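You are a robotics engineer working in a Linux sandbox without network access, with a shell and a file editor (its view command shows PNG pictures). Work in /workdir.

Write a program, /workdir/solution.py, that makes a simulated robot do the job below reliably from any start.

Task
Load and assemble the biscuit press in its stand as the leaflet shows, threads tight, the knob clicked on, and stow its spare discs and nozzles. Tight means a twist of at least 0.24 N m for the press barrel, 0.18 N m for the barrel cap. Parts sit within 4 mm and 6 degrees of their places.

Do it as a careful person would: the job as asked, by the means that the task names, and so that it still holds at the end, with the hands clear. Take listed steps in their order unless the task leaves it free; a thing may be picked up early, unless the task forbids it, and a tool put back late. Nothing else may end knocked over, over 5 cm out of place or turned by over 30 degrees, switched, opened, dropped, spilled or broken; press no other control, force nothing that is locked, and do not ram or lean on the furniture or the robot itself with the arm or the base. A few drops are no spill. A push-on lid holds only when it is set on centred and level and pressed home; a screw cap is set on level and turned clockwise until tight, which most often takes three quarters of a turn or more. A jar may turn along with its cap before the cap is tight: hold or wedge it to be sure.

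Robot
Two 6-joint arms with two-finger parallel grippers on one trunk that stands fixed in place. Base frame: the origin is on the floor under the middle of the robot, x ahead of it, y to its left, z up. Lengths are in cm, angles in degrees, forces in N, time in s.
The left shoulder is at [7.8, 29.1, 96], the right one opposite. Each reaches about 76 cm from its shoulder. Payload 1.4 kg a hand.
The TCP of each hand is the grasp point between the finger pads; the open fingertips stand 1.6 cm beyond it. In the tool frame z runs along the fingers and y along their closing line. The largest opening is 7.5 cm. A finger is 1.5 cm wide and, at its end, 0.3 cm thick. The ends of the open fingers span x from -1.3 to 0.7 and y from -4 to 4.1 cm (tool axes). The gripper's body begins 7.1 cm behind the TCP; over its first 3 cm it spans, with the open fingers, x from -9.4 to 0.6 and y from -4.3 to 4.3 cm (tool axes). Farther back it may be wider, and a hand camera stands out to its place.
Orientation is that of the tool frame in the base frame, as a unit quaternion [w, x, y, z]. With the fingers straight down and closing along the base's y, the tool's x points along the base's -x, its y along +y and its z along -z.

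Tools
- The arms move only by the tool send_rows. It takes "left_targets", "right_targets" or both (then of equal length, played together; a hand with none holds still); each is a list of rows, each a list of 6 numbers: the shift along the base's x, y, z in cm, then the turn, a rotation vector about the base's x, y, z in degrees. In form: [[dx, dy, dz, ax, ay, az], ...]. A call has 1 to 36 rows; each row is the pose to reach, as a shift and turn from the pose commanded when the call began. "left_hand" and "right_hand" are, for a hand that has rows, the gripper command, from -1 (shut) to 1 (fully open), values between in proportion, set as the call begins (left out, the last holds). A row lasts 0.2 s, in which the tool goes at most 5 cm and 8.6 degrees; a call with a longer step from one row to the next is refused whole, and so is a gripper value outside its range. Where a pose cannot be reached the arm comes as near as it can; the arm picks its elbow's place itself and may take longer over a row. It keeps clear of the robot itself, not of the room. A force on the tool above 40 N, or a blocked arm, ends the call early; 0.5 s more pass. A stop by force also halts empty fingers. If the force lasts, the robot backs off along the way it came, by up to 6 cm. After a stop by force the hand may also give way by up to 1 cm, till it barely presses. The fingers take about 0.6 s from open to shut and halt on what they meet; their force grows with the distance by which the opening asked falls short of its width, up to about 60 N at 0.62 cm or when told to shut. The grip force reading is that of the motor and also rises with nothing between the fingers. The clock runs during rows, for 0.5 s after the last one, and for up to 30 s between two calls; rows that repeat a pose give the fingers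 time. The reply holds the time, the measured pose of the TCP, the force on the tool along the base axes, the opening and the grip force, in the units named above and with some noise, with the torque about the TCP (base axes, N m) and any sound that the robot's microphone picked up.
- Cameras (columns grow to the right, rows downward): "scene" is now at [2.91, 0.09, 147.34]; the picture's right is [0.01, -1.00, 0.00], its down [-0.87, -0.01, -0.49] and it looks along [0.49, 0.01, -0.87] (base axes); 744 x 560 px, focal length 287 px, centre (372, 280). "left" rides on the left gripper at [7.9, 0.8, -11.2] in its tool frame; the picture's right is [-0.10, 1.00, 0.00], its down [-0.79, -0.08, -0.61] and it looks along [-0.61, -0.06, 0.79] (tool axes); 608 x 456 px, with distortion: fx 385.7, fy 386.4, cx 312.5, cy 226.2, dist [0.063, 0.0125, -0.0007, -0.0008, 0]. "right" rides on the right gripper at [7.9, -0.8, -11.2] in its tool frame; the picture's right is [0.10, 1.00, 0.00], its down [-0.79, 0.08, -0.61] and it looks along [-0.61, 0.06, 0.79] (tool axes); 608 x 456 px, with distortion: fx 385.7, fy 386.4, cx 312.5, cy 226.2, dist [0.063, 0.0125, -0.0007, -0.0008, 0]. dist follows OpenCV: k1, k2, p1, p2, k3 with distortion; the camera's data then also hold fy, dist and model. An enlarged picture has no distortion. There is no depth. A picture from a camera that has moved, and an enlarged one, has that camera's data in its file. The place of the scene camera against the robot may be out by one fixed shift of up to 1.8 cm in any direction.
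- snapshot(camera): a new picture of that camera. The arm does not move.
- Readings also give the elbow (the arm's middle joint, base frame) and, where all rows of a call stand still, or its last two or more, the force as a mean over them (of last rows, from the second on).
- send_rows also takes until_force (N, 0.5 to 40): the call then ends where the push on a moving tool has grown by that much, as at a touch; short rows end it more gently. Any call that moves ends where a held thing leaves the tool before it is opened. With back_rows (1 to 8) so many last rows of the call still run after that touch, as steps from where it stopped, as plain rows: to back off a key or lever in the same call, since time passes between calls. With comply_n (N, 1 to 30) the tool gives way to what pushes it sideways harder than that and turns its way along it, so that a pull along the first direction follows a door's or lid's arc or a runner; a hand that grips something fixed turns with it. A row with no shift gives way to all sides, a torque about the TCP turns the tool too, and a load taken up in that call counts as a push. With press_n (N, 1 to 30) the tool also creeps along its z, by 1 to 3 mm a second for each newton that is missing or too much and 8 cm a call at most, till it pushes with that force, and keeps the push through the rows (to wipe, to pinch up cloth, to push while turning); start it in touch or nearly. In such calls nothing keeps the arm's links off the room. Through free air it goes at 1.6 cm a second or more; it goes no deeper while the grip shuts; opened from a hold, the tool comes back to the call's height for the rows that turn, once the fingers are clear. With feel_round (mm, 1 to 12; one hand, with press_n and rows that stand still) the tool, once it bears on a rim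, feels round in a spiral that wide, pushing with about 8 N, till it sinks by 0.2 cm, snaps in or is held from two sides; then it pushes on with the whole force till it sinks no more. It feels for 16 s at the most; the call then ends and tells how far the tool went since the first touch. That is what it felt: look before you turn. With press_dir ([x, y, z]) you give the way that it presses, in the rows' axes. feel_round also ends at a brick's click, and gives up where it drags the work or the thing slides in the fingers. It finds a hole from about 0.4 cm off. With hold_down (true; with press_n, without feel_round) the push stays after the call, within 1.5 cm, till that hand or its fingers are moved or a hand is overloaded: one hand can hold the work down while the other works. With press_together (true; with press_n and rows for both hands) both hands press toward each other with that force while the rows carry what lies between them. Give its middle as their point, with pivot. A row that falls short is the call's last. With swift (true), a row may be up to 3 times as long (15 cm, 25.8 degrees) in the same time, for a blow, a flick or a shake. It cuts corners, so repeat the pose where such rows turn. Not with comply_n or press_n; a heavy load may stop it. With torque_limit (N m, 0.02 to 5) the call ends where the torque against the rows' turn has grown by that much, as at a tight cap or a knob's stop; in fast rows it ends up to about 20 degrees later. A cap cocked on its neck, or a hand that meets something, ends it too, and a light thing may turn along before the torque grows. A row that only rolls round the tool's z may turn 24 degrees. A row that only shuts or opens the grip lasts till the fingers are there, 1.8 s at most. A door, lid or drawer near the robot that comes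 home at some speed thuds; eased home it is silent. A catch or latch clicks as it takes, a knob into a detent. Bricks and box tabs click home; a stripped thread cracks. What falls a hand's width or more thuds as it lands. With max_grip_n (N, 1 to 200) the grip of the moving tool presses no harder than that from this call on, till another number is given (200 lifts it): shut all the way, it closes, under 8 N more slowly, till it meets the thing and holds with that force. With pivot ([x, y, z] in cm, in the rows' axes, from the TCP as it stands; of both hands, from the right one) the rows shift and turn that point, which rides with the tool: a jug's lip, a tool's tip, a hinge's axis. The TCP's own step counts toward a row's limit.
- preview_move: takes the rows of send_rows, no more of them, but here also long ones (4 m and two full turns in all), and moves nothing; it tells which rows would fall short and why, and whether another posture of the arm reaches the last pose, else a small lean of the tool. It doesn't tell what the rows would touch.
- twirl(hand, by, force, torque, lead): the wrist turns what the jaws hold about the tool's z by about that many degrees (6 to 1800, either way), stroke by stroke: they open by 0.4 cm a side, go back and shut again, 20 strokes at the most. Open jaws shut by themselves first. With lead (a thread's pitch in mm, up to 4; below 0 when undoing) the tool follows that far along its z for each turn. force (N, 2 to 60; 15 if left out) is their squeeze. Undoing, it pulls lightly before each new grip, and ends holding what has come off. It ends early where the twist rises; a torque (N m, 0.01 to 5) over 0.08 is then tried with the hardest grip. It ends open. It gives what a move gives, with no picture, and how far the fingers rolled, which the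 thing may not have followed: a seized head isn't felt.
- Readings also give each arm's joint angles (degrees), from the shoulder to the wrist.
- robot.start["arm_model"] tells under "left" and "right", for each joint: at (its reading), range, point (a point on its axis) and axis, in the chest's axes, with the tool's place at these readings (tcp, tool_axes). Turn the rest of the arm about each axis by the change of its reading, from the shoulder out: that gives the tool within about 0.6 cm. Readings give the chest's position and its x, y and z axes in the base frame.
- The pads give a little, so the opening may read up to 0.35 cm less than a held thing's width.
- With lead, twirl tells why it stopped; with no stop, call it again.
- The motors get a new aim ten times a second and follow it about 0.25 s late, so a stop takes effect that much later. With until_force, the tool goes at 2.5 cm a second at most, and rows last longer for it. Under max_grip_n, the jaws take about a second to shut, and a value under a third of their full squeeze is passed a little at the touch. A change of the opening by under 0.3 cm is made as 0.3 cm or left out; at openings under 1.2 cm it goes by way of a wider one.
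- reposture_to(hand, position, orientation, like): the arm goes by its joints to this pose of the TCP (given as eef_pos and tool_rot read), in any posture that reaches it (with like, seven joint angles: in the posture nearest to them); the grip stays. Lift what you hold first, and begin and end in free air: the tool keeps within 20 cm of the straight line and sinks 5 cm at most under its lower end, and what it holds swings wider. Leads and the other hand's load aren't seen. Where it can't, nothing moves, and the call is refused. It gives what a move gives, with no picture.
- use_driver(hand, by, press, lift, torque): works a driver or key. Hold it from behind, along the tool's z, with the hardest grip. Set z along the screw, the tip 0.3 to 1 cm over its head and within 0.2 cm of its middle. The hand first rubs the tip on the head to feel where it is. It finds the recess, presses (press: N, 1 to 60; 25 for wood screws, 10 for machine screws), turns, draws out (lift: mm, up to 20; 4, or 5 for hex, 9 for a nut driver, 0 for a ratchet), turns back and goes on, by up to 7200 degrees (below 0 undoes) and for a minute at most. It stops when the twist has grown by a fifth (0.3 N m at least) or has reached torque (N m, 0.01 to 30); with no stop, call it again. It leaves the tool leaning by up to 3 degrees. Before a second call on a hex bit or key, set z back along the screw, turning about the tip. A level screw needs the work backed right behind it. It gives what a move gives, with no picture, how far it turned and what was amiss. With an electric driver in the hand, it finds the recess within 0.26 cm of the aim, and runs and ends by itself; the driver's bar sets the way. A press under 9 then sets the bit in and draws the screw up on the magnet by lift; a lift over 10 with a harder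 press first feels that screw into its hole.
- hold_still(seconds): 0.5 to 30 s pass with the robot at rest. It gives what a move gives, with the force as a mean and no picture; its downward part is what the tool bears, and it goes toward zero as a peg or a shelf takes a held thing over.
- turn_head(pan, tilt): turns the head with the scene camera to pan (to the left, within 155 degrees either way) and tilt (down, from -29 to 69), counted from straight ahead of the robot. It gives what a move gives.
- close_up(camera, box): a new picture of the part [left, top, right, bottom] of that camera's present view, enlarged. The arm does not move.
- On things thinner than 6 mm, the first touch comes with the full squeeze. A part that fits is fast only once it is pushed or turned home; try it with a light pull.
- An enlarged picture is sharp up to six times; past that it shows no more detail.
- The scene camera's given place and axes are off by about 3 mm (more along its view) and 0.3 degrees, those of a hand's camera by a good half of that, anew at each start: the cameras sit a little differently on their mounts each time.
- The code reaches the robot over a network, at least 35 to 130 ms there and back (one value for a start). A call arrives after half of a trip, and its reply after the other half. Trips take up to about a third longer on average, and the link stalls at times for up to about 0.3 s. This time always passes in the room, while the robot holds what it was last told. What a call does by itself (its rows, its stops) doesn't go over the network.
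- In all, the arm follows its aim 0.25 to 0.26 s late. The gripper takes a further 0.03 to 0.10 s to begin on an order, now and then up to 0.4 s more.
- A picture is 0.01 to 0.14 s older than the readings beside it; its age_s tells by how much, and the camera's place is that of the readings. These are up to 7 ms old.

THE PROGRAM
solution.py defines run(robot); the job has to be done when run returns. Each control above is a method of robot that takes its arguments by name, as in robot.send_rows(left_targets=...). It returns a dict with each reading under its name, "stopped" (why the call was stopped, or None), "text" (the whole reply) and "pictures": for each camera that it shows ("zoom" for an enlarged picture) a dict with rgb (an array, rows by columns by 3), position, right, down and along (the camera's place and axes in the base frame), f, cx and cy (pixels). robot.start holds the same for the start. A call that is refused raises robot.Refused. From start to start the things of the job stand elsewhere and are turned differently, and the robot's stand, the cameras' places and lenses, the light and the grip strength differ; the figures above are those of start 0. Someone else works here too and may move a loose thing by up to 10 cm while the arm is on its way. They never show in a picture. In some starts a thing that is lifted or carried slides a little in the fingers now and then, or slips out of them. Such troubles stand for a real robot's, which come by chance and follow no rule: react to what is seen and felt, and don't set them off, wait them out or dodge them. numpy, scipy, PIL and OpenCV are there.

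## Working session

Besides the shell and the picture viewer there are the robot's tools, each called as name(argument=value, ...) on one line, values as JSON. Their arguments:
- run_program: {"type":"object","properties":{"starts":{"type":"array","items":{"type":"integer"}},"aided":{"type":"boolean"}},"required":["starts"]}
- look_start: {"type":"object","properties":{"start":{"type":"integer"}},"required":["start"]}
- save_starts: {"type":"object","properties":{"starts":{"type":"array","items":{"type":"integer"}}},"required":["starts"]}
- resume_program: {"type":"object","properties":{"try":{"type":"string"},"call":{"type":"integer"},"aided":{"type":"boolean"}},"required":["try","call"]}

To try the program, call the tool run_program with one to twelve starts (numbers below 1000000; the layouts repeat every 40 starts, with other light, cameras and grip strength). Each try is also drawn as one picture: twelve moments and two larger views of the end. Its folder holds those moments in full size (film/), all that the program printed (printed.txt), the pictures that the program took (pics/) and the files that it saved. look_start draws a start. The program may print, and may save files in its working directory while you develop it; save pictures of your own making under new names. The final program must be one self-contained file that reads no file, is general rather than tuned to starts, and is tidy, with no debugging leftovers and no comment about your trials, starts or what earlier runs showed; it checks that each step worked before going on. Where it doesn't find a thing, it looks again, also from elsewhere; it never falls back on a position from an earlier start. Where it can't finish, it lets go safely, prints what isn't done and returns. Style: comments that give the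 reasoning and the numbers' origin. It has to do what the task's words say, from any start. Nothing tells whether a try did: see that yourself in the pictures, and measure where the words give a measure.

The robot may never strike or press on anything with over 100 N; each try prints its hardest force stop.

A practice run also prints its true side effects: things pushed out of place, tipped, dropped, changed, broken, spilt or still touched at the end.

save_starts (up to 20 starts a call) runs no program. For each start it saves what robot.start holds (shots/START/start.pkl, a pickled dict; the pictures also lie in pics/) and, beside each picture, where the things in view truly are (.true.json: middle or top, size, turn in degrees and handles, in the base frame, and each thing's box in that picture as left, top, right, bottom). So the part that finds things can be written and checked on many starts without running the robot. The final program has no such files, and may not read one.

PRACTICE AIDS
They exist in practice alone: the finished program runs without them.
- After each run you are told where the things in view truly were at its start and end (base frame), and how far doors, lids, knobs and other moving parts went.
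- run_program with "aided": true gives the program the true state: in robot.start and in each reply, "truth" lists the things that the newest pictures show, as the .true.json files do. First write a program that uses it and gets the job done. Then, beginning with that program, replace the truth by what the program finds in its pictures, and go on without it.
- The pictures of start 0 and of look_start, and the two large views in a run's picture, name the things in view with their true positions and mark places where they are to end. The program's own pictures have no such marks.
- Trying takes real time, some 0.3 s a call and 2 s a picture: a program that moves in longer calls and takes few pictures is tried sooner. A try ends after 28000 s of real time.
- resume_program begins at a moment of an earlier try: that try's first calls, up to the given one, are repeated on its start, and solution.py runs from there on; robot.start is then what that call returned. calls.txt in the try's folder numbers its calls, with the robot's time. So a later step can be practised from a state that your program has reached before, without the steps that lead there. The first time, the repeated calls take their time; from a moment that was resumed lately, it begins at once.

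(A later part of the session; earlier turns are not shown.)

```bash
cd /workdir; cat src/h_world.py src/g_survey.py
```

```text
class World:
    """What is known of the room, and the looks and free moves that keep it up to date."""

    def __init__(self, robot):
        self.link, self.parts = Link(robot), make_parts()
        self.arms = [Arm(self.link, name) for name in ("left", "right")]
        self.room, self.stand, self.hues = Room(self.parts), self.parts["stand"], {}

    def picture(self, camera, box=None):
        if box is None:
            shot = self.link.call("snapshot", camera=camera)["pictures"][camera]
        else:
            shot = self.link.call("close_up", camera=camera, box=[float(edge) for edge in box])["pictures"]["zoom"]
        picture = Picture(shot, self.hues.get(camera))
        self.hues.setdefault(camera, picture.table_hue)
        return picture

    # -- the head camera --

    def enlarged(self, centre, half):
        """The head camera's close-up of the table within half (cm, along x and y) of a point."""
        view = self.overview
        corners = view.pixel([(centre[0] + i * half[0], centre[1] + j * half[1], self.room.table) for i in (-1, 1) for j in (-1, 1)])
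        size = np.minimum(max(np.ptp(corners, axis=0) / (4, 3)) * np.array([4, 3]), view.size)
        low = np.clip((corners.min(0) + corners.max(0) - size) / 2, 0, view.size - size)
        return self.picture("scene", [*low, *(low + size)])

    def tiles(self):
        """Close-ups of all that the arms can reach: 15 to 75 cm ahead and some 50 cm to either side."""
        return [self.enlarged((x, y), (21, 31)) for x in (33, 58) for y in (-20, 26)]

    def spot(self, pictures, part, rests, others=()):
        """Searches pictures for a part. Returns the best fit if that is good enough to take its pose from."""
        bodies = self.room.bodies(part) + list(others)
        best = max((fit for picture in pictures for fit in search(picture, part, rests, self.room, bodies)), key=merit, default=None)
        if best and merit(best) > FOUND:
            part.pose = best.pose
            return best
        return None

    def spot_discs(self, picture):
        """The discs start on the drying block: one flat on its pedestal, two on edge in its slots."""
        rack = self.parts["drying block"]
        places = [pose((*PEDESTAL, 2.2))] + [on_edge(*slot, 1.2) for slot in BLOCK_SLOTS]
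        discs = [part for part in self.parts.values() if part.carrier is rack]

        def fits(turn):
            turned_rack = Body(rack.solids, rack.pose @ upright((0, 0, 0), turn))
            return turned_rack.pose, [max((Fit(picture, Body(disc.solids, turned_rack.pose @ place), lying(0.4, 2, 2), [turned_rack])
                                           .slide(0.8).refine() for place in places), key=lambda f: f.score) for disc in discs]

        rack.pose, found = max(fits(0), fits(180), key=lambda option: sum(fit.score for fit in option[1]))
        for disc, fit in zip(discs, found):
            disc.pose = fit.pose if fit.score > TRACKED else None

    def spot_missing(self, pictures, others=()):
        """Searches for all things not yet found, lying as they are laid out for the job."""
        for part in self.parts.values():
            if part.pose is None and part.laid_out is not None:
                fit = self.spot(pictures, part, [part.laid_out], others)
                if fit and part.name == "drying block":
                    self.spot_discs(fit.picture)
                if fit and part.name == "dough" and part.carrier:
                    part.carrier.pose = part.pose @ inv(part.laid_out)

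    def survey(self):
        """Finds the table and the parts with the head camera, the arms swung out of its way."""
        room = self.room
        for arm in self.arms:
            arm.follow(np.linspace(arm.joints, PARKED, 4)[1:])
        self.link.call("turn_head", pan=0, tilt=58)
        self.overview, room.table = self.picture("scene"), USUAL_TABLE
        chart_table(room, self.overview, [])
        tiles = self.tiles()
        fit = self.spot(tiles, self.stand, [pose()])
        if not fit:
            raise Failure("the stand is not in sight")
        fit = Fit(fit.picture, self.stand, spread(3, (0.2, 0.2, 3)), []).refine()
        self.stand.pose, room.table = upright(fit.pose[:3, 3], heading(fit.pose[:3, 0])), fit.pose[2, 3]
        self.spot_missing(tiles)
        chart_table(room, self.overview, room.bodies())

    def look_round(self):
        """Checks with the head camera where the loose things are, and searches for those that are gone."""
        for arm in self.arms:
            self.park(arm)
        tiles = self.tiles()
        for part in self.room.bodies():
            if part.seat is None and part.name != "saucer" and part.carrier is not self.parts["drying block"]:
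                others = self.room.bodies(part)
                best = max((Fit(tile, part, lying(0.7, 5), neighbours(tile, part, others)).slide(1.0).refine() for tile in tiles), key=merit)
                part.pose = best.pose if merit(best) > FOUND else None
                if part.pose is not None and part.name == "drying block":
                    self.spot_discs(best.picture)
        self.spot_missing(tiles)
        if self.stand.pose is None:
            raise Failure("the stand is not in sight")
        self.move_with_stand()
        return tiles

    def find(self, part):
        """Searches for a part however it lies: with the head camera, then with the hands' cameras from nearer by."""
        rests = resting_poses(part)

        def found(pictures, others=()):
            self.spot_missing(pictures, others)
            if part.pose is None and self.spot(pictures, part, rests, others):
                part.carrier = None
            return part.pose is not None

        if found(self.look_round()):
            return
        for arm in self.arms:
            for x, y in ((24, 4), (24, 22), (38, 34), (42, 18), (42, 2), (58, 6), (58, 26)):
                tools, costs = self.viewpoints(arm, np.array([x, -arm.side * y, self.room.table]), 34)
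                if np.isfinite(costs.min()):
                    self.bring(arm, tools[costs.argmin()])
                    picture = self.picture(arm.name)
                    picture.pose = arm.tool() @ arm.mount
                    if found([picture], self.in_view(arm)[-1:]):
                        return
        raise Failure(f"the {part.name} is nowhere to be seen")

    # -- free moves --

    def balls(self, arm):
        hand = hand_balls(arm.opening)
        return np.vstack([hand, load_balls(arm.load, arm.hold)]) if arm.load else hand

    def go(self, arm, q):
        path = None if np.isnan(q).any() else self.room.route(arm, q, self.balls(arm), self.room.bodies())
        if path is None:
            raise Failure(f"no clear way for the {arm.name} arm")
        arm.follow(path)

    def park(self, arm):
        if arm not in self.room.busy and np.abs(arm.joints - PARKED).max() > 3:
            self.go(arm, PARKED)

    def bring(self, arm, T):
        """Takes a hand to T, the other arm out of the way first."""
        self.park(self.arms[arm is self.arms[0]])
        self.go(arm, arm.solve(T))

    # -- the hand cameras --

    def in_view(self, arm):
        """All that a hand's camera may see, its own fingers and their load included."""
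        if arm.load:
            arm.load.pose = arm.tool() @ arm.hold
        hand = Body(finger_solids(arm.opening), arm.tool(), held=True)
        return self.room.bodies() + [hand] + [arm.load] * bool(arm.load)

    def sight(self, arm, picture, part, covariance, reach):
        """Fits a part that stands in the room, and corrects both its pose and the arm's errors by that."""
        expected = arm.camera()
        picture.pose = expected[0]
        fit = Fit(picture, part, covariance, neighbours(picture, part, self.in_view(arm)), expected[1]).slide(reach).refine()
        if fit.score < TRACKED or fit.seen < min(2 * part.radius, 8):
            return False
        arm.learn(expected, fit.camera, fit.camera_covariance)
        picture.pose = arm.tool() @ arm.mount
        part.pose = picture.pose @ inv(fit.camera) @ fit.pose
        return True

    def sight_stand(self, arm, picture, shift=0.1, reach=1.0):
        found = self.sight(arm, picture, self.stand, spread((shift, shift, 0.01), (0.01, 0.01, 4 * shift)), reach)
        self.move_with_stand()
        return found

    def move_with_stand(self):
        self.stand.pose = upright((*self.stand.pose[:2, 3], self.room.table), heading(self.stand.pose[:3, 0]))
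        for part in self.parts.values():
            if part.seat is not None:
                part.pose = self.stand.pose @ part.seat

    def sight_load(self, arm, picture):
        """Measures how the load sits in the hand. It can slide and pivot between the pads, but hardly across them."""
        picture.pose, axes = arm.tool() @ arm.mount, block_diag(*[arm.tool()[:3, :3]] * 2)
        others = neighbours(picture, arm.load, self.in_view(arm))
        fit = Fit(picture, arm.load, axes @ spread((0.3, 0.2, 0.15), (1, 3, 2)) @ axes.T, others).slide(0.6).refine()
        if fit.score > TRACKED:
            arm.hold, arm.load.pose = inv(arm.tool()) @ fit.pose, fit.pose
        return fit.score > TRACKED

    def sight_fingers(self, arm, picture):
        """The camera sits some 2 mm from its given place on the hand; the fingers in its picture show how."""
        picture.pose = arm.mount
        fit = Fit(picture, Body(finger_solids(arm.opening), pose()), EXACT, [], arm.mount_doubt).slide(0.6).refine()
        if fit.score > FOUND:
            arm.mount, arm.mount_doubt = fit.camera, fit.camera_covariance + spread(0.02, 0.02)

    def viewpoints(self, arm, point, distance):
        """Tool poses from which the hand's camera has a point in its sights, and what each costs."""
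        R = (about(2, np.arange(0, 360, 15))[:, None] @ about(1, np.array([-30, -15, 0, 15, 30])) @ DOWN).reshape(-1, 3, 3)
        sights = arm.mount[:3, 3] + distance * unit(np.array([-0.45, 0, 0.9]))      # between the fingers, ahead of their tips
        tools = pose(point - R @ sights, R)
        steep = angle_from_down(R @ unit(sights - arm.mount[:3, 3]))
        return tools, self.room.cost(arm, tools, hand_balls(FULL_OPENING), self.room.bodies(), 5) * 3 + ((steep - 25) / 20) ** 2

    def calibrate(self, arm):
        """Looks at the stand from two postures, which shows most of what the joint readings miss."""
        tools, costs = self.viewpoints(arm, self.stand.middle, 30)
        seen = 0
        for _ in range(5):
            best = costs.argmin()
            if np.isfinite(costs[best]) and seen < 2:
                self.bring(arm, tools[best])
                picture = self.picture(arm.name)
                self.sight_fingers(arm, picture)
                seen += self.sight_stand(arm, picture, 0.02, 1.5 if seen else 6)
                costs = costs + np.array([4 * np.exp(-(norm(step_between(tools[best], T)[3:]) / 50) ** 2) for T in tools])
        arm.calibrated = seen > 0

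# ---------------------------------------------------------------------------
# Finding things: the head camera maps the table, the hand cameras look closely.
# ---------------------------------------------------------------------------

FOUND = 0.42            # a fit with a lower score shows something else
TRACKED = 0.22          # the same for a fit that begins close to where the thing has to be
USUAL_TABLE = 73.0      # only where the search begins: the stand's apparent size gives the true height


def lying(shift, turn=10.0, lean=0.3):
    """Covariance of a thing on a level top: free to slide and turn, not to rise."""
    return spread((shift, shift, 0.03 + 0.02 * lean), (lean, lean, turn))


def neighbours(picture, body, bodies):
    """Those bodies that may hide this one in the picture or border on it."""
    def cone(b):
        to_middle = apply(b.pose, b.corners.mean(0)) - picture.pose[:3, 3]
        return to_middle, np.degrees(norm(np.ptp(b.corners, axis=0)) / 2 / norm(to_middle))
    direction, width = cone(body)
    return [b for b in bodies if b is not body and (b.held or angle(cone(b)[0], direction) < width + cone(b)[1] + 4)]


def covered_by(picture, bodies, margin):
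    """Mask of the pixels that show these bodies, grown by margin pixels."""
    mask = np.zeros(picture.size[::-1], np.uint8)
    for body in bodies:
        for solid in body.solids:
            corners = apply(inv(picture.pose) @ body.pose, solid.corners)
            if corners[:, 2].max() > 1:
                cv2.fillConvexPoly(mask, cv2.convexHull(picture.project(corners).clip(-3000, 3000).astype(np.int32)), 1)
    return cv2.dilate(mask, np.ones((2 * margin + 1,) * 2, np.uint8)) > 0


def search(picture, part, rests, room, bodies, tries=4):
    """Fits of a part in each of its resting poses at the spots of its colour."""
    columns, rows = np.meshgrid(*[np.arange(0, n, 4) for n in picture.size])
    grid = np.stack([columns, rows], -1)
    ground = picture.at_height(grid, room.table + 0.7 * part.mark).reshape(*rows.shape, 3)
    taken = covered_by(picture, [b for b in bodies if b.held or b.colour == part.colour or part.colour == "steel"], 3)
    free = (room.look_up(room.backdrop, ground[..., :2]) > 0) & ~taken[rows, columns]
    size = min(part.radius, 4.5) * picture.focal[0] / 4 / np.median(norm(ground - picture.pose[:3, 3], axis=2))
    heat = picture.likeness(part.colour)
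    if part.colour == "steel":      # it mirrors the table, so only its edges amid bare table give it away
        amid = cv2.blur(picture.likeness("table"), (int(20 * size) + 1,) * 2)
        heat = heat * np.clip(np.hypot(*np.gradient(picture.light)) * 25 - 0.4, 0, 1) * amid ** 2
    if part.colour == "white":
        heat = heat * np.clip(picture.light * 5 - 0.4, 0, 1)
    heat, fits = cv2.GaussianBlur(cv2.blur(heat, (4, 4))[rows, columns] * free, (0, 0), 0.75 * size), []
    for _ in range(tries):
        peak = np.unravel_index(heat.argmax(), heat.shape)
        if heat[peak] < 0.02:
            break
        heat[norm(grid - grid[peak], axis=2) < 4 * 1.8 * size] = 0
        trials = []
        for rest in rests:
            level = abs(rest[2, 2]) > 0.999
            spot = picture.at_height(grid[peak], room.table + apply(rest, Z * part.mark)[2])[0]
            for yaw in np.arange(0, max(part.period, 1) if level else 360, 10 if level else 15):
                body = Body(part.solids, upright((*spot[:2], room.table), yaw) @ rest)
                trials.append(Fit(picture, body, lying(3, 10, 0.3 if level else 3), neighbours(picture, body, bodies))
                              .slide(min(0.6 * part.radius, 2.2) + 0.6))
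        fits += [fit.refine() for fit in sorted(trials, key=lambda f: -f.score)[:3] if fit.score > 0.2]
    return fits


def merit(fit):
    """How surely a fit shows a part: well borne out, wholly in view, and amid bare table."""
    in_view = fit.framed ** 2 * min(fit.seen / (2 * np.ptp(fit.body.corners, axis=0).max()), 1)
    return fit.score * in_view * min(0.4 + fit.colour_share(-1), 1)


def chart_table(room, picture, bodies):
    """Marks from an overview where the table is bare, and where it ends at a leaflet or the wall."""
    cells = np.stack(np.meshgrid(*map(np.arange, room.SHAPE), indexing="ij"), -1) * room.CELL + room.CORNER
    pixels = picture.pixel(np.c_[cells.reshape(-1, 2), np.full(cells[..., 0].size, room.table)]).reshape(cells.shape)
    top = ((norm(picture.hue, axis=2) < 0.1) & (picture.light > -0.7)).astype(np.float32)
    top = cv2.morphologyEx((sample(top, pixels) > 0.5).astype(np.uint8), cv2.MORPH_OPEN, np.ones((3, 5), np.uint8))
    top |= sample(covered_by(picture, bodies, 4).astype(np.float32), pixels) > 0.5
    top = cv2.morphologyEx(top, cv2.MORPH_CLOSE, np.ones((7, 7), np.uint8))
    _, labels, stats, _ = cv2.connectedComponentsWithStats(top)
    top = labels == 1 + stats[1:, cv2.CC_STAT_AREA].argmax()
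    in_front = np.maximum.accumulate(top[::-1], axis=0)[::-1] | ~top.any(0)
    room.bare = distance_transform_edt(top) * room.CELL
    room.backdrop = distance_transform_edt(in_front, (0.89, 1)) * room.CELL
```

```bash
cd /workdir; cat src/c_vision.py src/f_plan.py
```

```text
# ---------------------------------------------------------------------------
# Vision. A part's model is projected into a picture and moved until its edges
# lie on edges of the picture that have the right colours on both sides.
# ---------------------------------------------------------------------------

# Hue as (log R/G, log B/G) less that of the table top, which takes out the light's and the
# camera's cast; then the spread toward grey, where glare and shade move it, and across that.
GREY = (0.11, 0.03)
HUES = {
    "table": ((0.0, 0.0), 0.05, 0.05),
    "wood": ((0.32, -0.32), 0.145, 0.06),
    "grey": ((0.09, 0.04), 0.07, 0.06),
    "white": ((0.12, 0.01), 0.06, 0.06),
    "glass": ((0.08, 0.04), 0.07, 0.05),
    "steel": ((0.02, 0.0), 0.13, 0.10),
    "teal": ((-0.78, 0.06), 0.33, 0.09),
    "red": ((1.05, -0.1), 0.38, 0.18),
    "dough": ((0.23, -0.5), 0.15, 0.065),
    "yellow": ((0.27, -1.15), 0.35, 0.12),
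    "blue": ((-0.26, 0.48), 0.24, 0.11),
}


def camera_pose(shot):
    axes = np.array([shot["right"], shot["down"], shot["along"]]).T
    return pose(shot["position"], Rotation.from_matrix(axes).as_matrix())


class Picture:
    def __init__(self, shot, table_hue=None, shrink=1):
        self.shot, self.pose = shot, camera_pose(shot)
        self.focal = np.array([shot["f"], shot.get("fy", shot["f"])]) / shrink
        self.centre = np.array([shot["cx"], shot["cy"]]) / shrink - 0.5     # pixel indices count from its middle
        self.dist = np.array(shot.get("dist", np.zeros(5)), float)
        rgb = cv2.resize(np.asarray(shot["rgb"], np.float32), None, fx=1 / shrink, fy=1 / shrink, interpolation=cv2.INTER_AREA)
        self.rgb = cv2.GaussianBlur(rgb, (0, 0), 0.8)
        self.size = np.array(self.rgb.shape[1::-1])
        logs = np.log(self.rgb + 6)
        hue = logs[..., [0, 2]] - logs[..., [1]]
        self.table_hue, table_light = self.balance(hue, logs[..., 1], table_hue)
        self.hue, self.light = hue - self.table_hue, logs[..., 1] - table_light
        self.maps, self.shrunk = {}, {1: self}

    @staticmethod
    def balance(hue, light, guess):
        """Hue and brightness of the table top: the pale green nearest to the guess, or the greenest one."""
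        bright = light[::4, ::4] > np.percentile(light[::4, ::4], 90) - 0.8
        hue, light = hue[::4, ::4][bright], light[::4, ::4][bright]
        if guess is None:
            counts, edges, _ = np.histogram2d(*hue.T, bins=64, range=[(-0.32, 0.32)] * 2)
            counts = cv2.GaussianBlur(counts, (0, 0), 1.5)
            modes = np.argwhere((counts == cv2.dilate(counts, np.ones((5, 5)))) & (counts > 0.06 * counts.max()))
            guess = edges[modes[np.argmin(modes @ (2, 1))]] + 0.005
        for _ in range(4):
            weight = np.exp(-0.5 * ((hue - guess) ** 2).sum(1) / 0.025 ** 2) + 1e-9
            guess = weight @ hue / weight.sum()
        return guess.astype(np.float32), float(weight @ light / weight.sum())

    def coarse(self, body):
        """This picture shrunk until the body is some 50 pixels across, for searching."""
        radius = np.ptp(body.corners, axis=0).max() / 2 * self.focal[0] / norm(body.pose[:3, 3] - self.pose[:3, 3])
        shrink = 4 if radius > 110 else 2 if radius > 45 else 1
        if shrink not in self.shrunk:
            self.shrunk[shrink] = Picture(self.shot, self.table_hue, shrink)
        self.shrunk[shrink].pose = self.pose
        return self.shrunk[shrink]

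    def likeness(self, material):
        """How well each pixel's colour suits a material, from 0 to 1."""
        if material not in self.maps:
            if material == "black":
                like = np.clip((-0.3 - self.light) / 0.3, 0, 1) * (norm(self.hue - (0.17, 0.07), axis=2) < 0.3)
            elif material == "mirror":      # polished steel takes on any colour that is near it
                like = 0.6 + 0.4 * self.likeness("steel")
            elif material == "thread":      # white ridges on clear plastic: lighter than all that is near them
                lighter = cv2.GaussianBlur(self.light, (0, 0), 1) - cv2.GaussianBlur(self.light, (0, 0), 9)
                like = np.clip(lighter / 0.1, 0, 1) * (norm(self.hue - HUES["white"][0], axis=2) < 0.15)
            else:
                mean, along, across = HUES[material]
                a = unit(np.subtract(mean, GREY))
                off = (self.hue - np.float32(mean)) @ np.float32([a / along, [a[1] / across, -a[0] / across]]).T
                like = np.exp(-(off ** 2).sum(2) ** 2 / 16)
                if norm(mean) < 0.2:        # as neutral as the black fingers, but far brighter
                    like *= np.clip((self.light + (1.3 if material == "steel" else 0.9)) / 0.3, 0, 1)
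                else:                       # deep shade has no hue to go by
                    like = np.maximum(like, 0.5 * np.clip((-1.1 - self.light) / 0.4, 0, 1))
                if material == "white":
                    like *= np.clip(0.7 + self.light * 1.2, 0.7, 1)
            self.maps[material] = like.astype(np.float32)
        return self.maps[material]

    def project(self, points):
        """Pixels of points given in the camera's frame."""
        x, y = (points[..., :2] / np.maximum(points[..., 2:], 0.5)).T
        k1, k2, p1, p2, k3 = self.dist
        r2 = np.minimum(x * x + y * y, 2)
        scale = 1 + r2 * (k1 + r2 * (k2 + r2 * k3))
        return np.array([x * scale + 2 * p1 * x * y + p2 * (r2 + 2 * x * x),
                         y * scale + 2 * p2 * x * y + p1 * (r2 + 2 * y * y)]).T * self.focal + self.centre

    def pixel(self, points):
        return self.project(apply(inv(self.pose), points))

    def rays(self, pixels):
        """Unit rays through pixels, in the camera's frame."""
        flat = (np.array(pixels, float).reshape(-1, 1, 2) - self.centre) / self.focal
        flat = cv2.undistortPoints(flat, np.eye(3), self.dist)[:, 0]
        return unit(np.c_[flat, np.ones(len(flat))])

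    def at_height(self, pixels, z):
        rays = self.rays(pixels) @ self.pose[:3, :3].T
        return self.pose[:3, 3] + rays * (z - self.pose[2, 3]) / np.minimum(rays[:, 2:], -0.05)


def sample(image, pixels):
    pixels = np.ascontiguousarray(pixels, np.float32)
    return cv2.remap(image, pixels, None, cv2.INTER_LINEAR, borderMode=cv2.BORDER_REPLICATE)


def spread(shift, turn):
    """A pose's covariance from standard deviations of its shift (cm) and turn (degrees)."""
    return np.diag(np.r_[np.ones(3) * shift, np.ones(3) * turn] ** 2)


EXACT = spread(1e-3, 1e-3)


class Body:
    """A shape at a pose. A held one rides with the camera, so the camera's error does not move it."""

    def __init__(self, solids, T, held=False):
        self.solids, self.pose, self.held = solids, T, held
        self.corners = np.vstack([solid.corners for solid in solids])


def cast(placed, rays):
    """For rays from the camera and (solids, pose in the camera's frame) pairs:
    the distance, the pair's index, the material and the normal of the nearest hit."""
    depth, owner = np.full(len(rays), np.inf), np.full(len(rays), -1)
    material, normal = np.full(len(rays), "", "U8"), np.zeros((len(rays), 3))
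    for index, (solids, T) in enumerate(placed):
        eye, local = inv(T)[:3, 3], rays @ T[:3, :3]
        for solid in solids:
            to_middle = solid.middle - eye
            near = np.flatnonzero(to_middle @ to_middle - (local @ to_middle) ** 2 < solid.radius ** 2)
            if len(near):
                distance, facing = solid.hit(eye, local[near])
                wins = distance < depth[near]
                near = near[wins]
                depth[near], owner[near], material[near] = distance[wins], index, solid.material
                normal[near] = facing[wins] @ T[:3, :3].T
    return depth, owner, material, normal


class Outline:
    """The visible edge points of the first placed body, with the material on either side of each."""

    def __init__(self, picture, placed, most=600):
        solids, T = placed[0]
        spacing = max(4 * norm(T[:3, 3]) / picture.focal[0], 0.12)
        points, tangents, smooth = edge_samples(solids, inv(T)[:3, 3], spacing)
        points, tangents = apply(T, points), tangents @ T[:3, :3].T
        pixels = picture.project(points)
        keep = (points[:, 2] > 3) & (pixels > 5).all(1) & (pixels < picture.size - 6).all(1)
        self.framed = keep.mean()
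        points, tangents, smooth, pixels = points[keep], tangents[keep], smooth[keep], pixels[keep]
        across = unit(np.cross(points, tangents))
        normals = unit(picture.project(points + 0.01 * across) - pixels)
        along = unit(picture.project(points + 0.01 * tangents) - pixels)
        normals = unit(normals - along * (normals * along).sum(1, keepdims=True))

        # One ray to each point tells whether it is in sight; one to either side what borders on it.
        reach, offset = norm(points, axis=1), 1.6 / picture.focal[0]
        rays = unit(np.vstack([unit(points) + side * offset * across for side in (-1, 1, 0)]))
        depth, owner, material, facing = (a.reshape(3, len(points), *a.shape[1:]) for a in cast(placed, rays))
        in_sight = depth[2] > reach - 0.08
        covered = (depth[:2] < reach - np.where(owner[:2] == 0, np.where(smooth, 2.0, 0.8), 0.15)).any(0)
        own = (owner[:2] == 0) & (depth[:2] < reach + 0.8)
        crease = ((facing[0] * facing[1]).sum(1) < 0.7) | ~own.all(0) | (material[0] != material[1])
        keep = np.flatnonzero(in_sight & ~covered & own.any(0) & crease)
        self.length = len(keep) * spacing
        keep = keep[np.linspace(0, len(keep) - 1, min(most, len(keep))).astype(int)]
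        self.points, self.pixels, self.normals, self.material = points[keep], pixels[keep], normals[keep], material[:2, keep]
        # A mere change of shading is a weaker clue than a change of colour.
        self.weight = np.where(self.material[0] == self.material[1], 0.4, 1.0)

    def colour_match(self, picture, pixels):
        """How well the colours beside the given places (points x trials x 2) suit each edge point."""
        match = np.ones(pixels.shape[:2], np.float32)
        for first, second in set(zip(*self.material)):
            rows = (self.material[0] == first) & (self.material[1] == second)
            for side, this, other in ((-1, first, second), (1, second, first)):
                beside = pixels[rows] + 2.2 * side * self.normals[rows, None]
                if this and (this, other) != ("glass", "thread"):
                    match[rows] *= 0.15 + 0.85 * sample(picture.likeness(this), beside)
                elif other not in ("mirror", "glass"):
                    match[rows] *= 1 - 0.7 * sample(picture.likeness(other), beside)
        return match

    def contrast(self, picture, pixels):
        """Strength of the picture's edge across the outline at the given places; 1 is a faint edge."""
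        n = self.normals[:, None]
        t = n[..., ::-1] * (1, -1)
        step = sum(sample(picture.rgb, pixels + 0.7 * n + k * t) - sample(picture.rgb, pixels - 0.7 * n + k * t)
                   for k in (-1.5, 0, 1.5))
        return norm(step, axis=2) / (0.1 * sample(picture.rgb, pixels).mean(2) + 5)

    def candidates(self, picture, window):
        """Up to three edges of the picture along each point's normal: their offsets and merits."""
        offsets = np.arange(-window, window + 0.1, 0.5)
        pixels = self.pixels[:, None] + offsets[:, None] * self.normals[:, None]
        strength = self.contrast(picture, pixels)
        before, here, after = strength[:, :-2], strength[:, 1:-1], strength[:, 2:]
        merit = ((here > before) & (here >= after)) * here ** 2 / (1 + here ** 2) * self.colour_match(picture, pixels[:, 1:-1])
        exact = offsets[1:-1] + 0.25 * (before - after) / np.minimum(before - 2 * here + after, -1e-6)
        best = np.argsort(-merit, axis=1)[:, :3]
        return np.take_along_axis(exact, best, 1), np.take_along_axis(merit, best, 1)

    def best_shift(self, picture, radius):
        """The shift of the whole outline (pixels) at which it suits the picture best, and how well."""
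        shift = np.zeros(2)
        for span, pitch in ((radius, max(2.5, radius / 20)), (2, 1.0)):
            grid = np.arange(-span, span + 0.1, pitch)
            shifts = shift + np.stack(np.meshgrid(grid, grid), -1).reshape(-1, 2)
            pixels = self.pixels[:, None] + shifts
            strength = self.contrast(picture, pixels) ** 2
            merit = self.weight @ (strength / (1 + strength) * self.colour_match(picture, pixels))
            shift = shifts[np.argmax(merit)]
        return shift, merit.max() / self.weight.sum()


class Fit:
    """The most likely poses of a body and of the camera, given a picture and how sure both were before.
    score: the share of the body's visible outline that the picture bears out; seen: that outline's length in cm;
    framed: the share of the body that lies within the picture."""

    def __init__(self, picture, body, covariance, others, camera_covariance=EXACT):
        self.picture, self.body, self.others, self.start = picture, body, others, (picture.pose, body.pose)
        self.prior = self.information = np.linalg.inv(block_diag(camera_covariance, covariance))
        self.state, self.score, self.seen, self.framed = np.zeros(12), 0.0, 0.0, 0.0

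    @property
    def camera(self):
        return nudged(self.start[0], self.state[:6])

    @property
    def camera_covariance(self):
        return np.linalg.inv(self.information)[:6, :6]

    @property
    def pose(self):
        return nudged(self.start[1], self.state[6:])

    def placed(self):
        views = inv(self.camera), inv(self.start[0])
        return [(b.solids, views[b.held] @ T) for b, T in [(self.body, self.pose)] + [(b, b.pose) for b in self.others]]

    def jacobian(self, picture, P, directions):
        """Pixels that each point moves along its direction for a unit change of the state."""
        R = self.camera[:3, :3]
        pull = picture.focal[0] / P[:, 2:] * np.c_[directions, -(directions * P[:, :2]).sum(1) / P[:, 2]]
        arms = P, P - apply(inv(self.camera), self.pose[:3, 3])
        camera, body = (np.c_[pull @ R.T, np.radians(np.cross(arm, pull) @ R.T)] for arm in arms)
        return np.c_[-camera, body]

    def slide(self, reach):
        """Slides the whole outline up to reach (cm) across the picture to where it suits best."""
        picture = self.picture.coarse(self.body)
        outline = Outline(picture, self.placed(), 110)
        if len(outline.points) >= 8:
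            shift, self.score = outline.best_shift(picture, reach * picture.focal[0] / outline.points[:, 2].mean())
            J = np.array([self.jacobian(picture, outline.points, np.tile(d, (len(outline.points), 1))).mean(0) for d in np.eye(2)])
            self.state += np.linalg.solve(self.prior + J.T @ J, J.T @ shift - self.prior @ self.state)
        return self

    def refine(self):
        coarse = self.picture.coarse(self.body)
        for picture, window, widths in ((coarse, 8, (4, 3, 2, 1.5)), (coarse, 4, (2, 1.5, 1)),
                                        (self.picture, 6, (3, 2, 1.5, 1)), (self.picture, 3, (1, 0.7, 0.7, 0.6))):
            outline = Outline(picture, self.placed())
            self.score, self.seen, self.framed = 0.0, outline.length, outline.framed
            if len(outline.points) < 8:
                break
            J, change = self.jacobian(picture, outline.points, outline.normals), np.zeros(12)
            offsets, merits = outline.candidates(picture, window)
            for width in widths:
                vote = merits * np.exp(-0.5 * ((offsets - (J @ change)[:, None]) / width) ** 2)
                share = vote / (vote.sum(1, keepdims=True) + 0.15)
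                trust = share.sum(1) * outline.weight / max(width, 1.0) ** 2
                target = (share * offsets).sum(1) / (share.sum(1) + 1e-9)
                self.information = self.prior + J.T @ (J * trust[:, None])
                change = np.linalg.solve(self.information, J.T @ (trust * target) - self.prior @ self.state)
            self.state += change
            support = (merits * (np.abs(offsets - (J @ change)[:, None]) < 1.3)).max(1)
            self.score = support @ outline.weight / outline.weight.sum()
        self.score *= np.sqrt(self.colour_share(0))
        return self

    def colour_share(self, index):
        """How well the colours suit the body within its outline (index 0), or bare table around it (index -1)."""
        placed = self.placed()
        pixels = self.picture.project(apply(placed[0][1], self.body.corners))
        margin = 0.2 * np.ptp(pixels, axis=0) * (index < 0)
        low, high = np.clip([pixels.min(0) - margin, pixels.max(0) + margin], 0, self.picture.size - 1)
        grid = np.stack(np.meshgrid(*np.linspace(low, high, 22).T), -1).reshape(-1, 2)
        _, owner, material, _ = cast(placed, self.picture.rays(grid))
        like = [sample(self.picture.likeness(m or "table"), grid[None, (owner == index) & (material == m)])[0]
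                for m in set(material[owner == index]) - {"glass", "thread"}]
        return np.concatenate(like + [np.full(12, 0.6)]).mean()     # a few pixels alone tell little

# ---------------------------------------------------------------------------
# Planning: how to hold a part, and how to get there without touching anything.
# ---------------------------------------------------------------------------

# Balls (x, y, z, radius) that cover the hand in the tool frame, with a margin on all but the fingers.
FINGER_BALLS = np.array([(0.55, 0.14, 1.45, 0.16), (-0.6, 0.14, 1.45, 0.16), (0.45, 0.2, 0.6, 0.25), (-1.2, 0.2, 0.6, 0.25),
                         (0.35, 0.3, -0.6, 0.35), (-2.0, 0.3, -0.6, 0.35), (0.1, 0.7, -2.4, 0.7), (-2.8, 0.6, -2.4, 0.7),
                         (-0.3, 1.1, -4.8, 1.1), (-2.4, 1.0, -4.8, 1.1), (-4.5, 0.9, -4.8, 1.1)])
HAND_BALLS = np.array([(x, y, -8.9, 2.6) for x in (-7.7, -4.4, -1.1) for y in (-2.8, 0, 2.8)]
                      + [(x, y, -7.4, 1.0) for x in (-9.2, 0.4) for y in (-4.2, 4.2)]
                      + [(-4.4, 0, -13, 4.5), (-4.4, 0, -18, 5.0), (8.7, 0, -12.3, 3.4), (5.2, 0, -13, 1.8), (2, 0, -13.3, 1.8)])
# The room that the robot keeps round the hand against its own body, as preview_move shows it.
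GUARD_BALLS = np.array([(-1, 0, -6, 9.3), (-4.1, 0, -11.3, 11.6), (8.3, 0, -12, 4.8)])
LEAN = 0.5      # the leaflets lean back by this much for each cm of height


def hand_balls(opening):
    fingers = FINGER_BALLS + (0, opening / 2, 0, 0)
    return np.vstack([fingers, fingers * (1, -1, 1, 1), HAND_BALLS])


def load_balls(part, hold):
    """Balls round the corners of a part that sits at pose hold in the tool frame."""
    corners = np.vstack([solid.corners[::2] for solid in part.solids] + [Z * part.height / 2])
    return np.c_[apply(hold, corners), np.full(len(corners), 0.05)]


def arm_balls(arm, q, balls):
    """Centres and radii of the hand's balls and of three round the forearm, at each set of joint angles."""
    elbow, wrist, _ = arm.chain(q + arm.error[:6])
    links = np.stack([wrist + share * (elbow - wrist) for share in (0, 0.3, 0.6)], 1) + arm.error[6:9]
    centres = np.concatenate([apply(arm.tool(q), balls[:, :3]), links], 1)
    return centres.reshape(-1, 3), np.tile(np.r_[balls[:, 3], 5.5, 5, 5], len(q))


def gaps_to(body, centres, radii):
    """How far each ball is from a body; only roughly if that is more than 3 cm."""
    local = apply(inv(body.pose), centres)
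    gaps = norm(np.maximum(np.maximum(body.corners.min(0) - local, local - body.corners.max(0)), 0), axis=1) - radii
    near = np.flatnonzero(gaps < 3)
    if len(near):
        exact = np.min([(local[near] @ s.planes[:, :3].T - s.planes[:, 3]).max(1) for s in body.solids], axis=0)
        gaps[near] = np.maximum(exact - radii[near], np.where(gaps[near] > -radii[near], gaps[near], -np.inf))
    return gaps


class Room:
    """Everything a hand has to keep clear of."""
    CELL, CORNER, SHAPE = 0.5, np.array([5.0, -75.0]), (190, 320)       # a map of the table top

    def __init__(self, parts):
        self.parts, self.table = parts, None
        self.backdrop = np.full(self.SHAPE, 50.0)       # distance to the foot of the leaflets and the wall
        self.bare = np.zeros(self.SHAPE)                # distance to the nearest spot that is not bare table
        self.busy = {}                                  # balls round an arm that stays at its work, by arm

    def look_up(self, chart, xy):
        cells = ((xy - self.CORNER) / self.CELL + 0.5).astype(int)
        return chart[np.clip(cells[..., 0], 0, self.SHAPE[0] - 1), np.clip(cells[..., 1], 0, self.SHAPE[1] - 1)]

    def bodies(self, *left_out):
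        return [p for p in self.parts.values() if p.pose is not None and not p.held and p not in left_out]

    def clearance(self, arm, q, balls, bodies):
        """The least gap between the arm, at each set of joint angles, and the room."""
        centres, radii = arm_balls(arm, q, balls)
        height = centres[:, 2] - self.table
        gaps = np.minimum(height, self.look_up(self.backdrop, centres[:, :2] - np.outer(LEAN * height, (1, 0)))) - radii
        for body in bodies:
            gaps = np.minimum(gaps, gaps_to(body, centres, radii))
        for other in self.busy.keys() - {arm}:
            gaps = np.minimum(gaps, (cdist(centres, self.busy[other][0]) - self.busy[other][1]).min(1) - radii)
        gaps = gaps.reshape(len(q), -1).min(1)
        # The robot refuses rows that come near its own mounting plate, and judges that by its readings.
        own = apply(arm.chain(q)[2], GUARD_BALLS[:, :3]) - arm.base
        to_plate = np.hypot(np.maximum(own[..., 0] - 8, 0), own[..., 2] + 10)
        to_turret = np.hypot(np.maximum(norm(own[..., :2], axis=-1) - 5, 0), np.maximum(np.abs(own[..., 2] + 5) - 2, 0))
        return np.minimum(gaps, (np.minimum(to_plate, to_turret) - GUARD_BALLS[:, 3]).min(1) * 3)

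    def cost(self, arm, poses, balls, bodies, margin=0.6):
        """How awkward each tool pose is: inf if out of reach or colliding, else from 0 up."""
        q = arm.solve(poses.reshape(-1, 4, 4))
        slack = np.nan_to_num(np.minimum(q - LOWEST, HIGHEST - q), nan=-1.0)
        slack[:, 2] -= 22       # near full stretch the elbow has to turn far for the smallest move
        cost, fine = np.full(len(q), np.inf), slack.min(1) > 3
        if fine.any():
            gap = self.clearance(arm, q[fine], balls, bodies)
            low = apply(poses.reshape(-1, 4, 4)[fine], HAND_BALLS[:, :3])[..., 2] - HAND_BALLS[:, 3] - self.table
            cost[fine] = (np.where(gap > 0, 0, np.inf) + (np.clip(1 - gap / margin, 0, 1)) ** 2
                          + np.clip(1 - low.min(1) / 4, 0, 1) * 2      # things of other jobs are up to 4 cm high
                          + (np.clip(1 - slack[fine] / (15, 15, 30, 12, 15, 15), 0, 1) ** 2).sum(1) * 2)
        return cost.reshape(poses.shape[:-2])

    def route(self, arm, goal, balls, bodies):
        """Joint angles that lead to goal clear of the room: straight, or over one or two points higher up."""
        start, scale = arm.joints, np.array([1, 1, 0.8, 0.5, 0.4, 0.25])
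        at_ends = self.clearance(arm, np.array([start, goal]), balls, bodies)

        def passable(points):
            q = np.vstack([np.linspace(a, b, int(np.abs((b - a) * scale).max() / 1.5) + 2) for a, b in zip(points, points[1:])])
            way = np.r_[0, np.cumsum(norm(np.diff(arm.chain(q)[2][:, :3, 3], axis=0), axis=1))]
            needed = np.minimum(1.5, np.minimum(at_ends[0] + 0.25 * way, at_ends[1] + 0.25 * (way[-1] - way)) - 0.2)
            return (self.clearance(arm, q, balls, bodies) > needed).all()

        if passable([start, goal]):
            return [goal]
        random = np.random.default_rng(0)
        for size in (0.5, 1, 2):
            shares = random.uniform(-0.1, 1.1, (60, 1)).clip(0, 1)
            vias = start + shares * (goal - start) + size * random.normal((0, -10, -2, 4, 0, 0), (7, 8, 10, 12, 8, 14), (60, 6))
            vias = np.vstack([vias] + [arm.solve(lifted(arm.tool(q), size * h)) for q in (start, goal) for h in (4, 7, 10)])
            vias = vias[((vias > LOWEST + (2, 2, 22, 2, 2, 2)) & (vias < HIGHEST - 2)).all(1)]
            vias = vias[self.clearance(arm, vias, balls, bodies) > 1.5] if len(vias) else vias
            firsts = [v for v in vias if passable([start, v, v])]
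            options = [[v] for v in firsts] + [[v, w] for v in firsts[-12:] for w in vias[-12:]]
            options.sort(key=lambda o: norm(np.diff([start, *o, goal], axis=0) * scale, axis=1).sum() + 10 * len(o))
            for option in options:
                if passable([start, *option, goal]):
                    return [*option, goal]
        return None


def rim_grips(part, tilts):
    """Tool poses in a part's frame that close across its axis, tilted about the closing line from
    straight down its axis. Returns them with a cost that prefers deep and upright grips."""
    grips, costs = [], []
    for share in (1, 0.6, 0.3) if part.reach > 0.5 else (1,):
        R = about(2, 90) @ about(1, np.asarray(tilts, float)) @ DOWN        # closing along x, across the ring's flats
        grips.append(pose(Z * part.grip + R @ (Z * part.reach * share - TIP), R))
        costs.append(3 * (1 - share) + (np.asarray(tilts) / 22.0) ** 2)
    return np.concatenate(grips), np.concatenate(costs)


def face_grips():
    """Tool poses in a disc's frame that pinch it by its faces, the tips 0.3 cm short of its centre."""
    R = np.array([about(1, -90) @ about(2, turn) for turn in (90, -90)])
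    return pose(Z * 0.2 - R @ (TIP + 0.3 * Z), R), np.zeros(2)


def likenesses(part):
    """The turns after which a part is the same: about its axis and, if it is two-sided, end over end."""
    spins = upright((0, 0, 0), np.arange(0, 360, part.period or 10))
    return np.concatenate([spins, spins @ pose(Z * part.height, about(0, 180))]) if part.two_sided else spins
```

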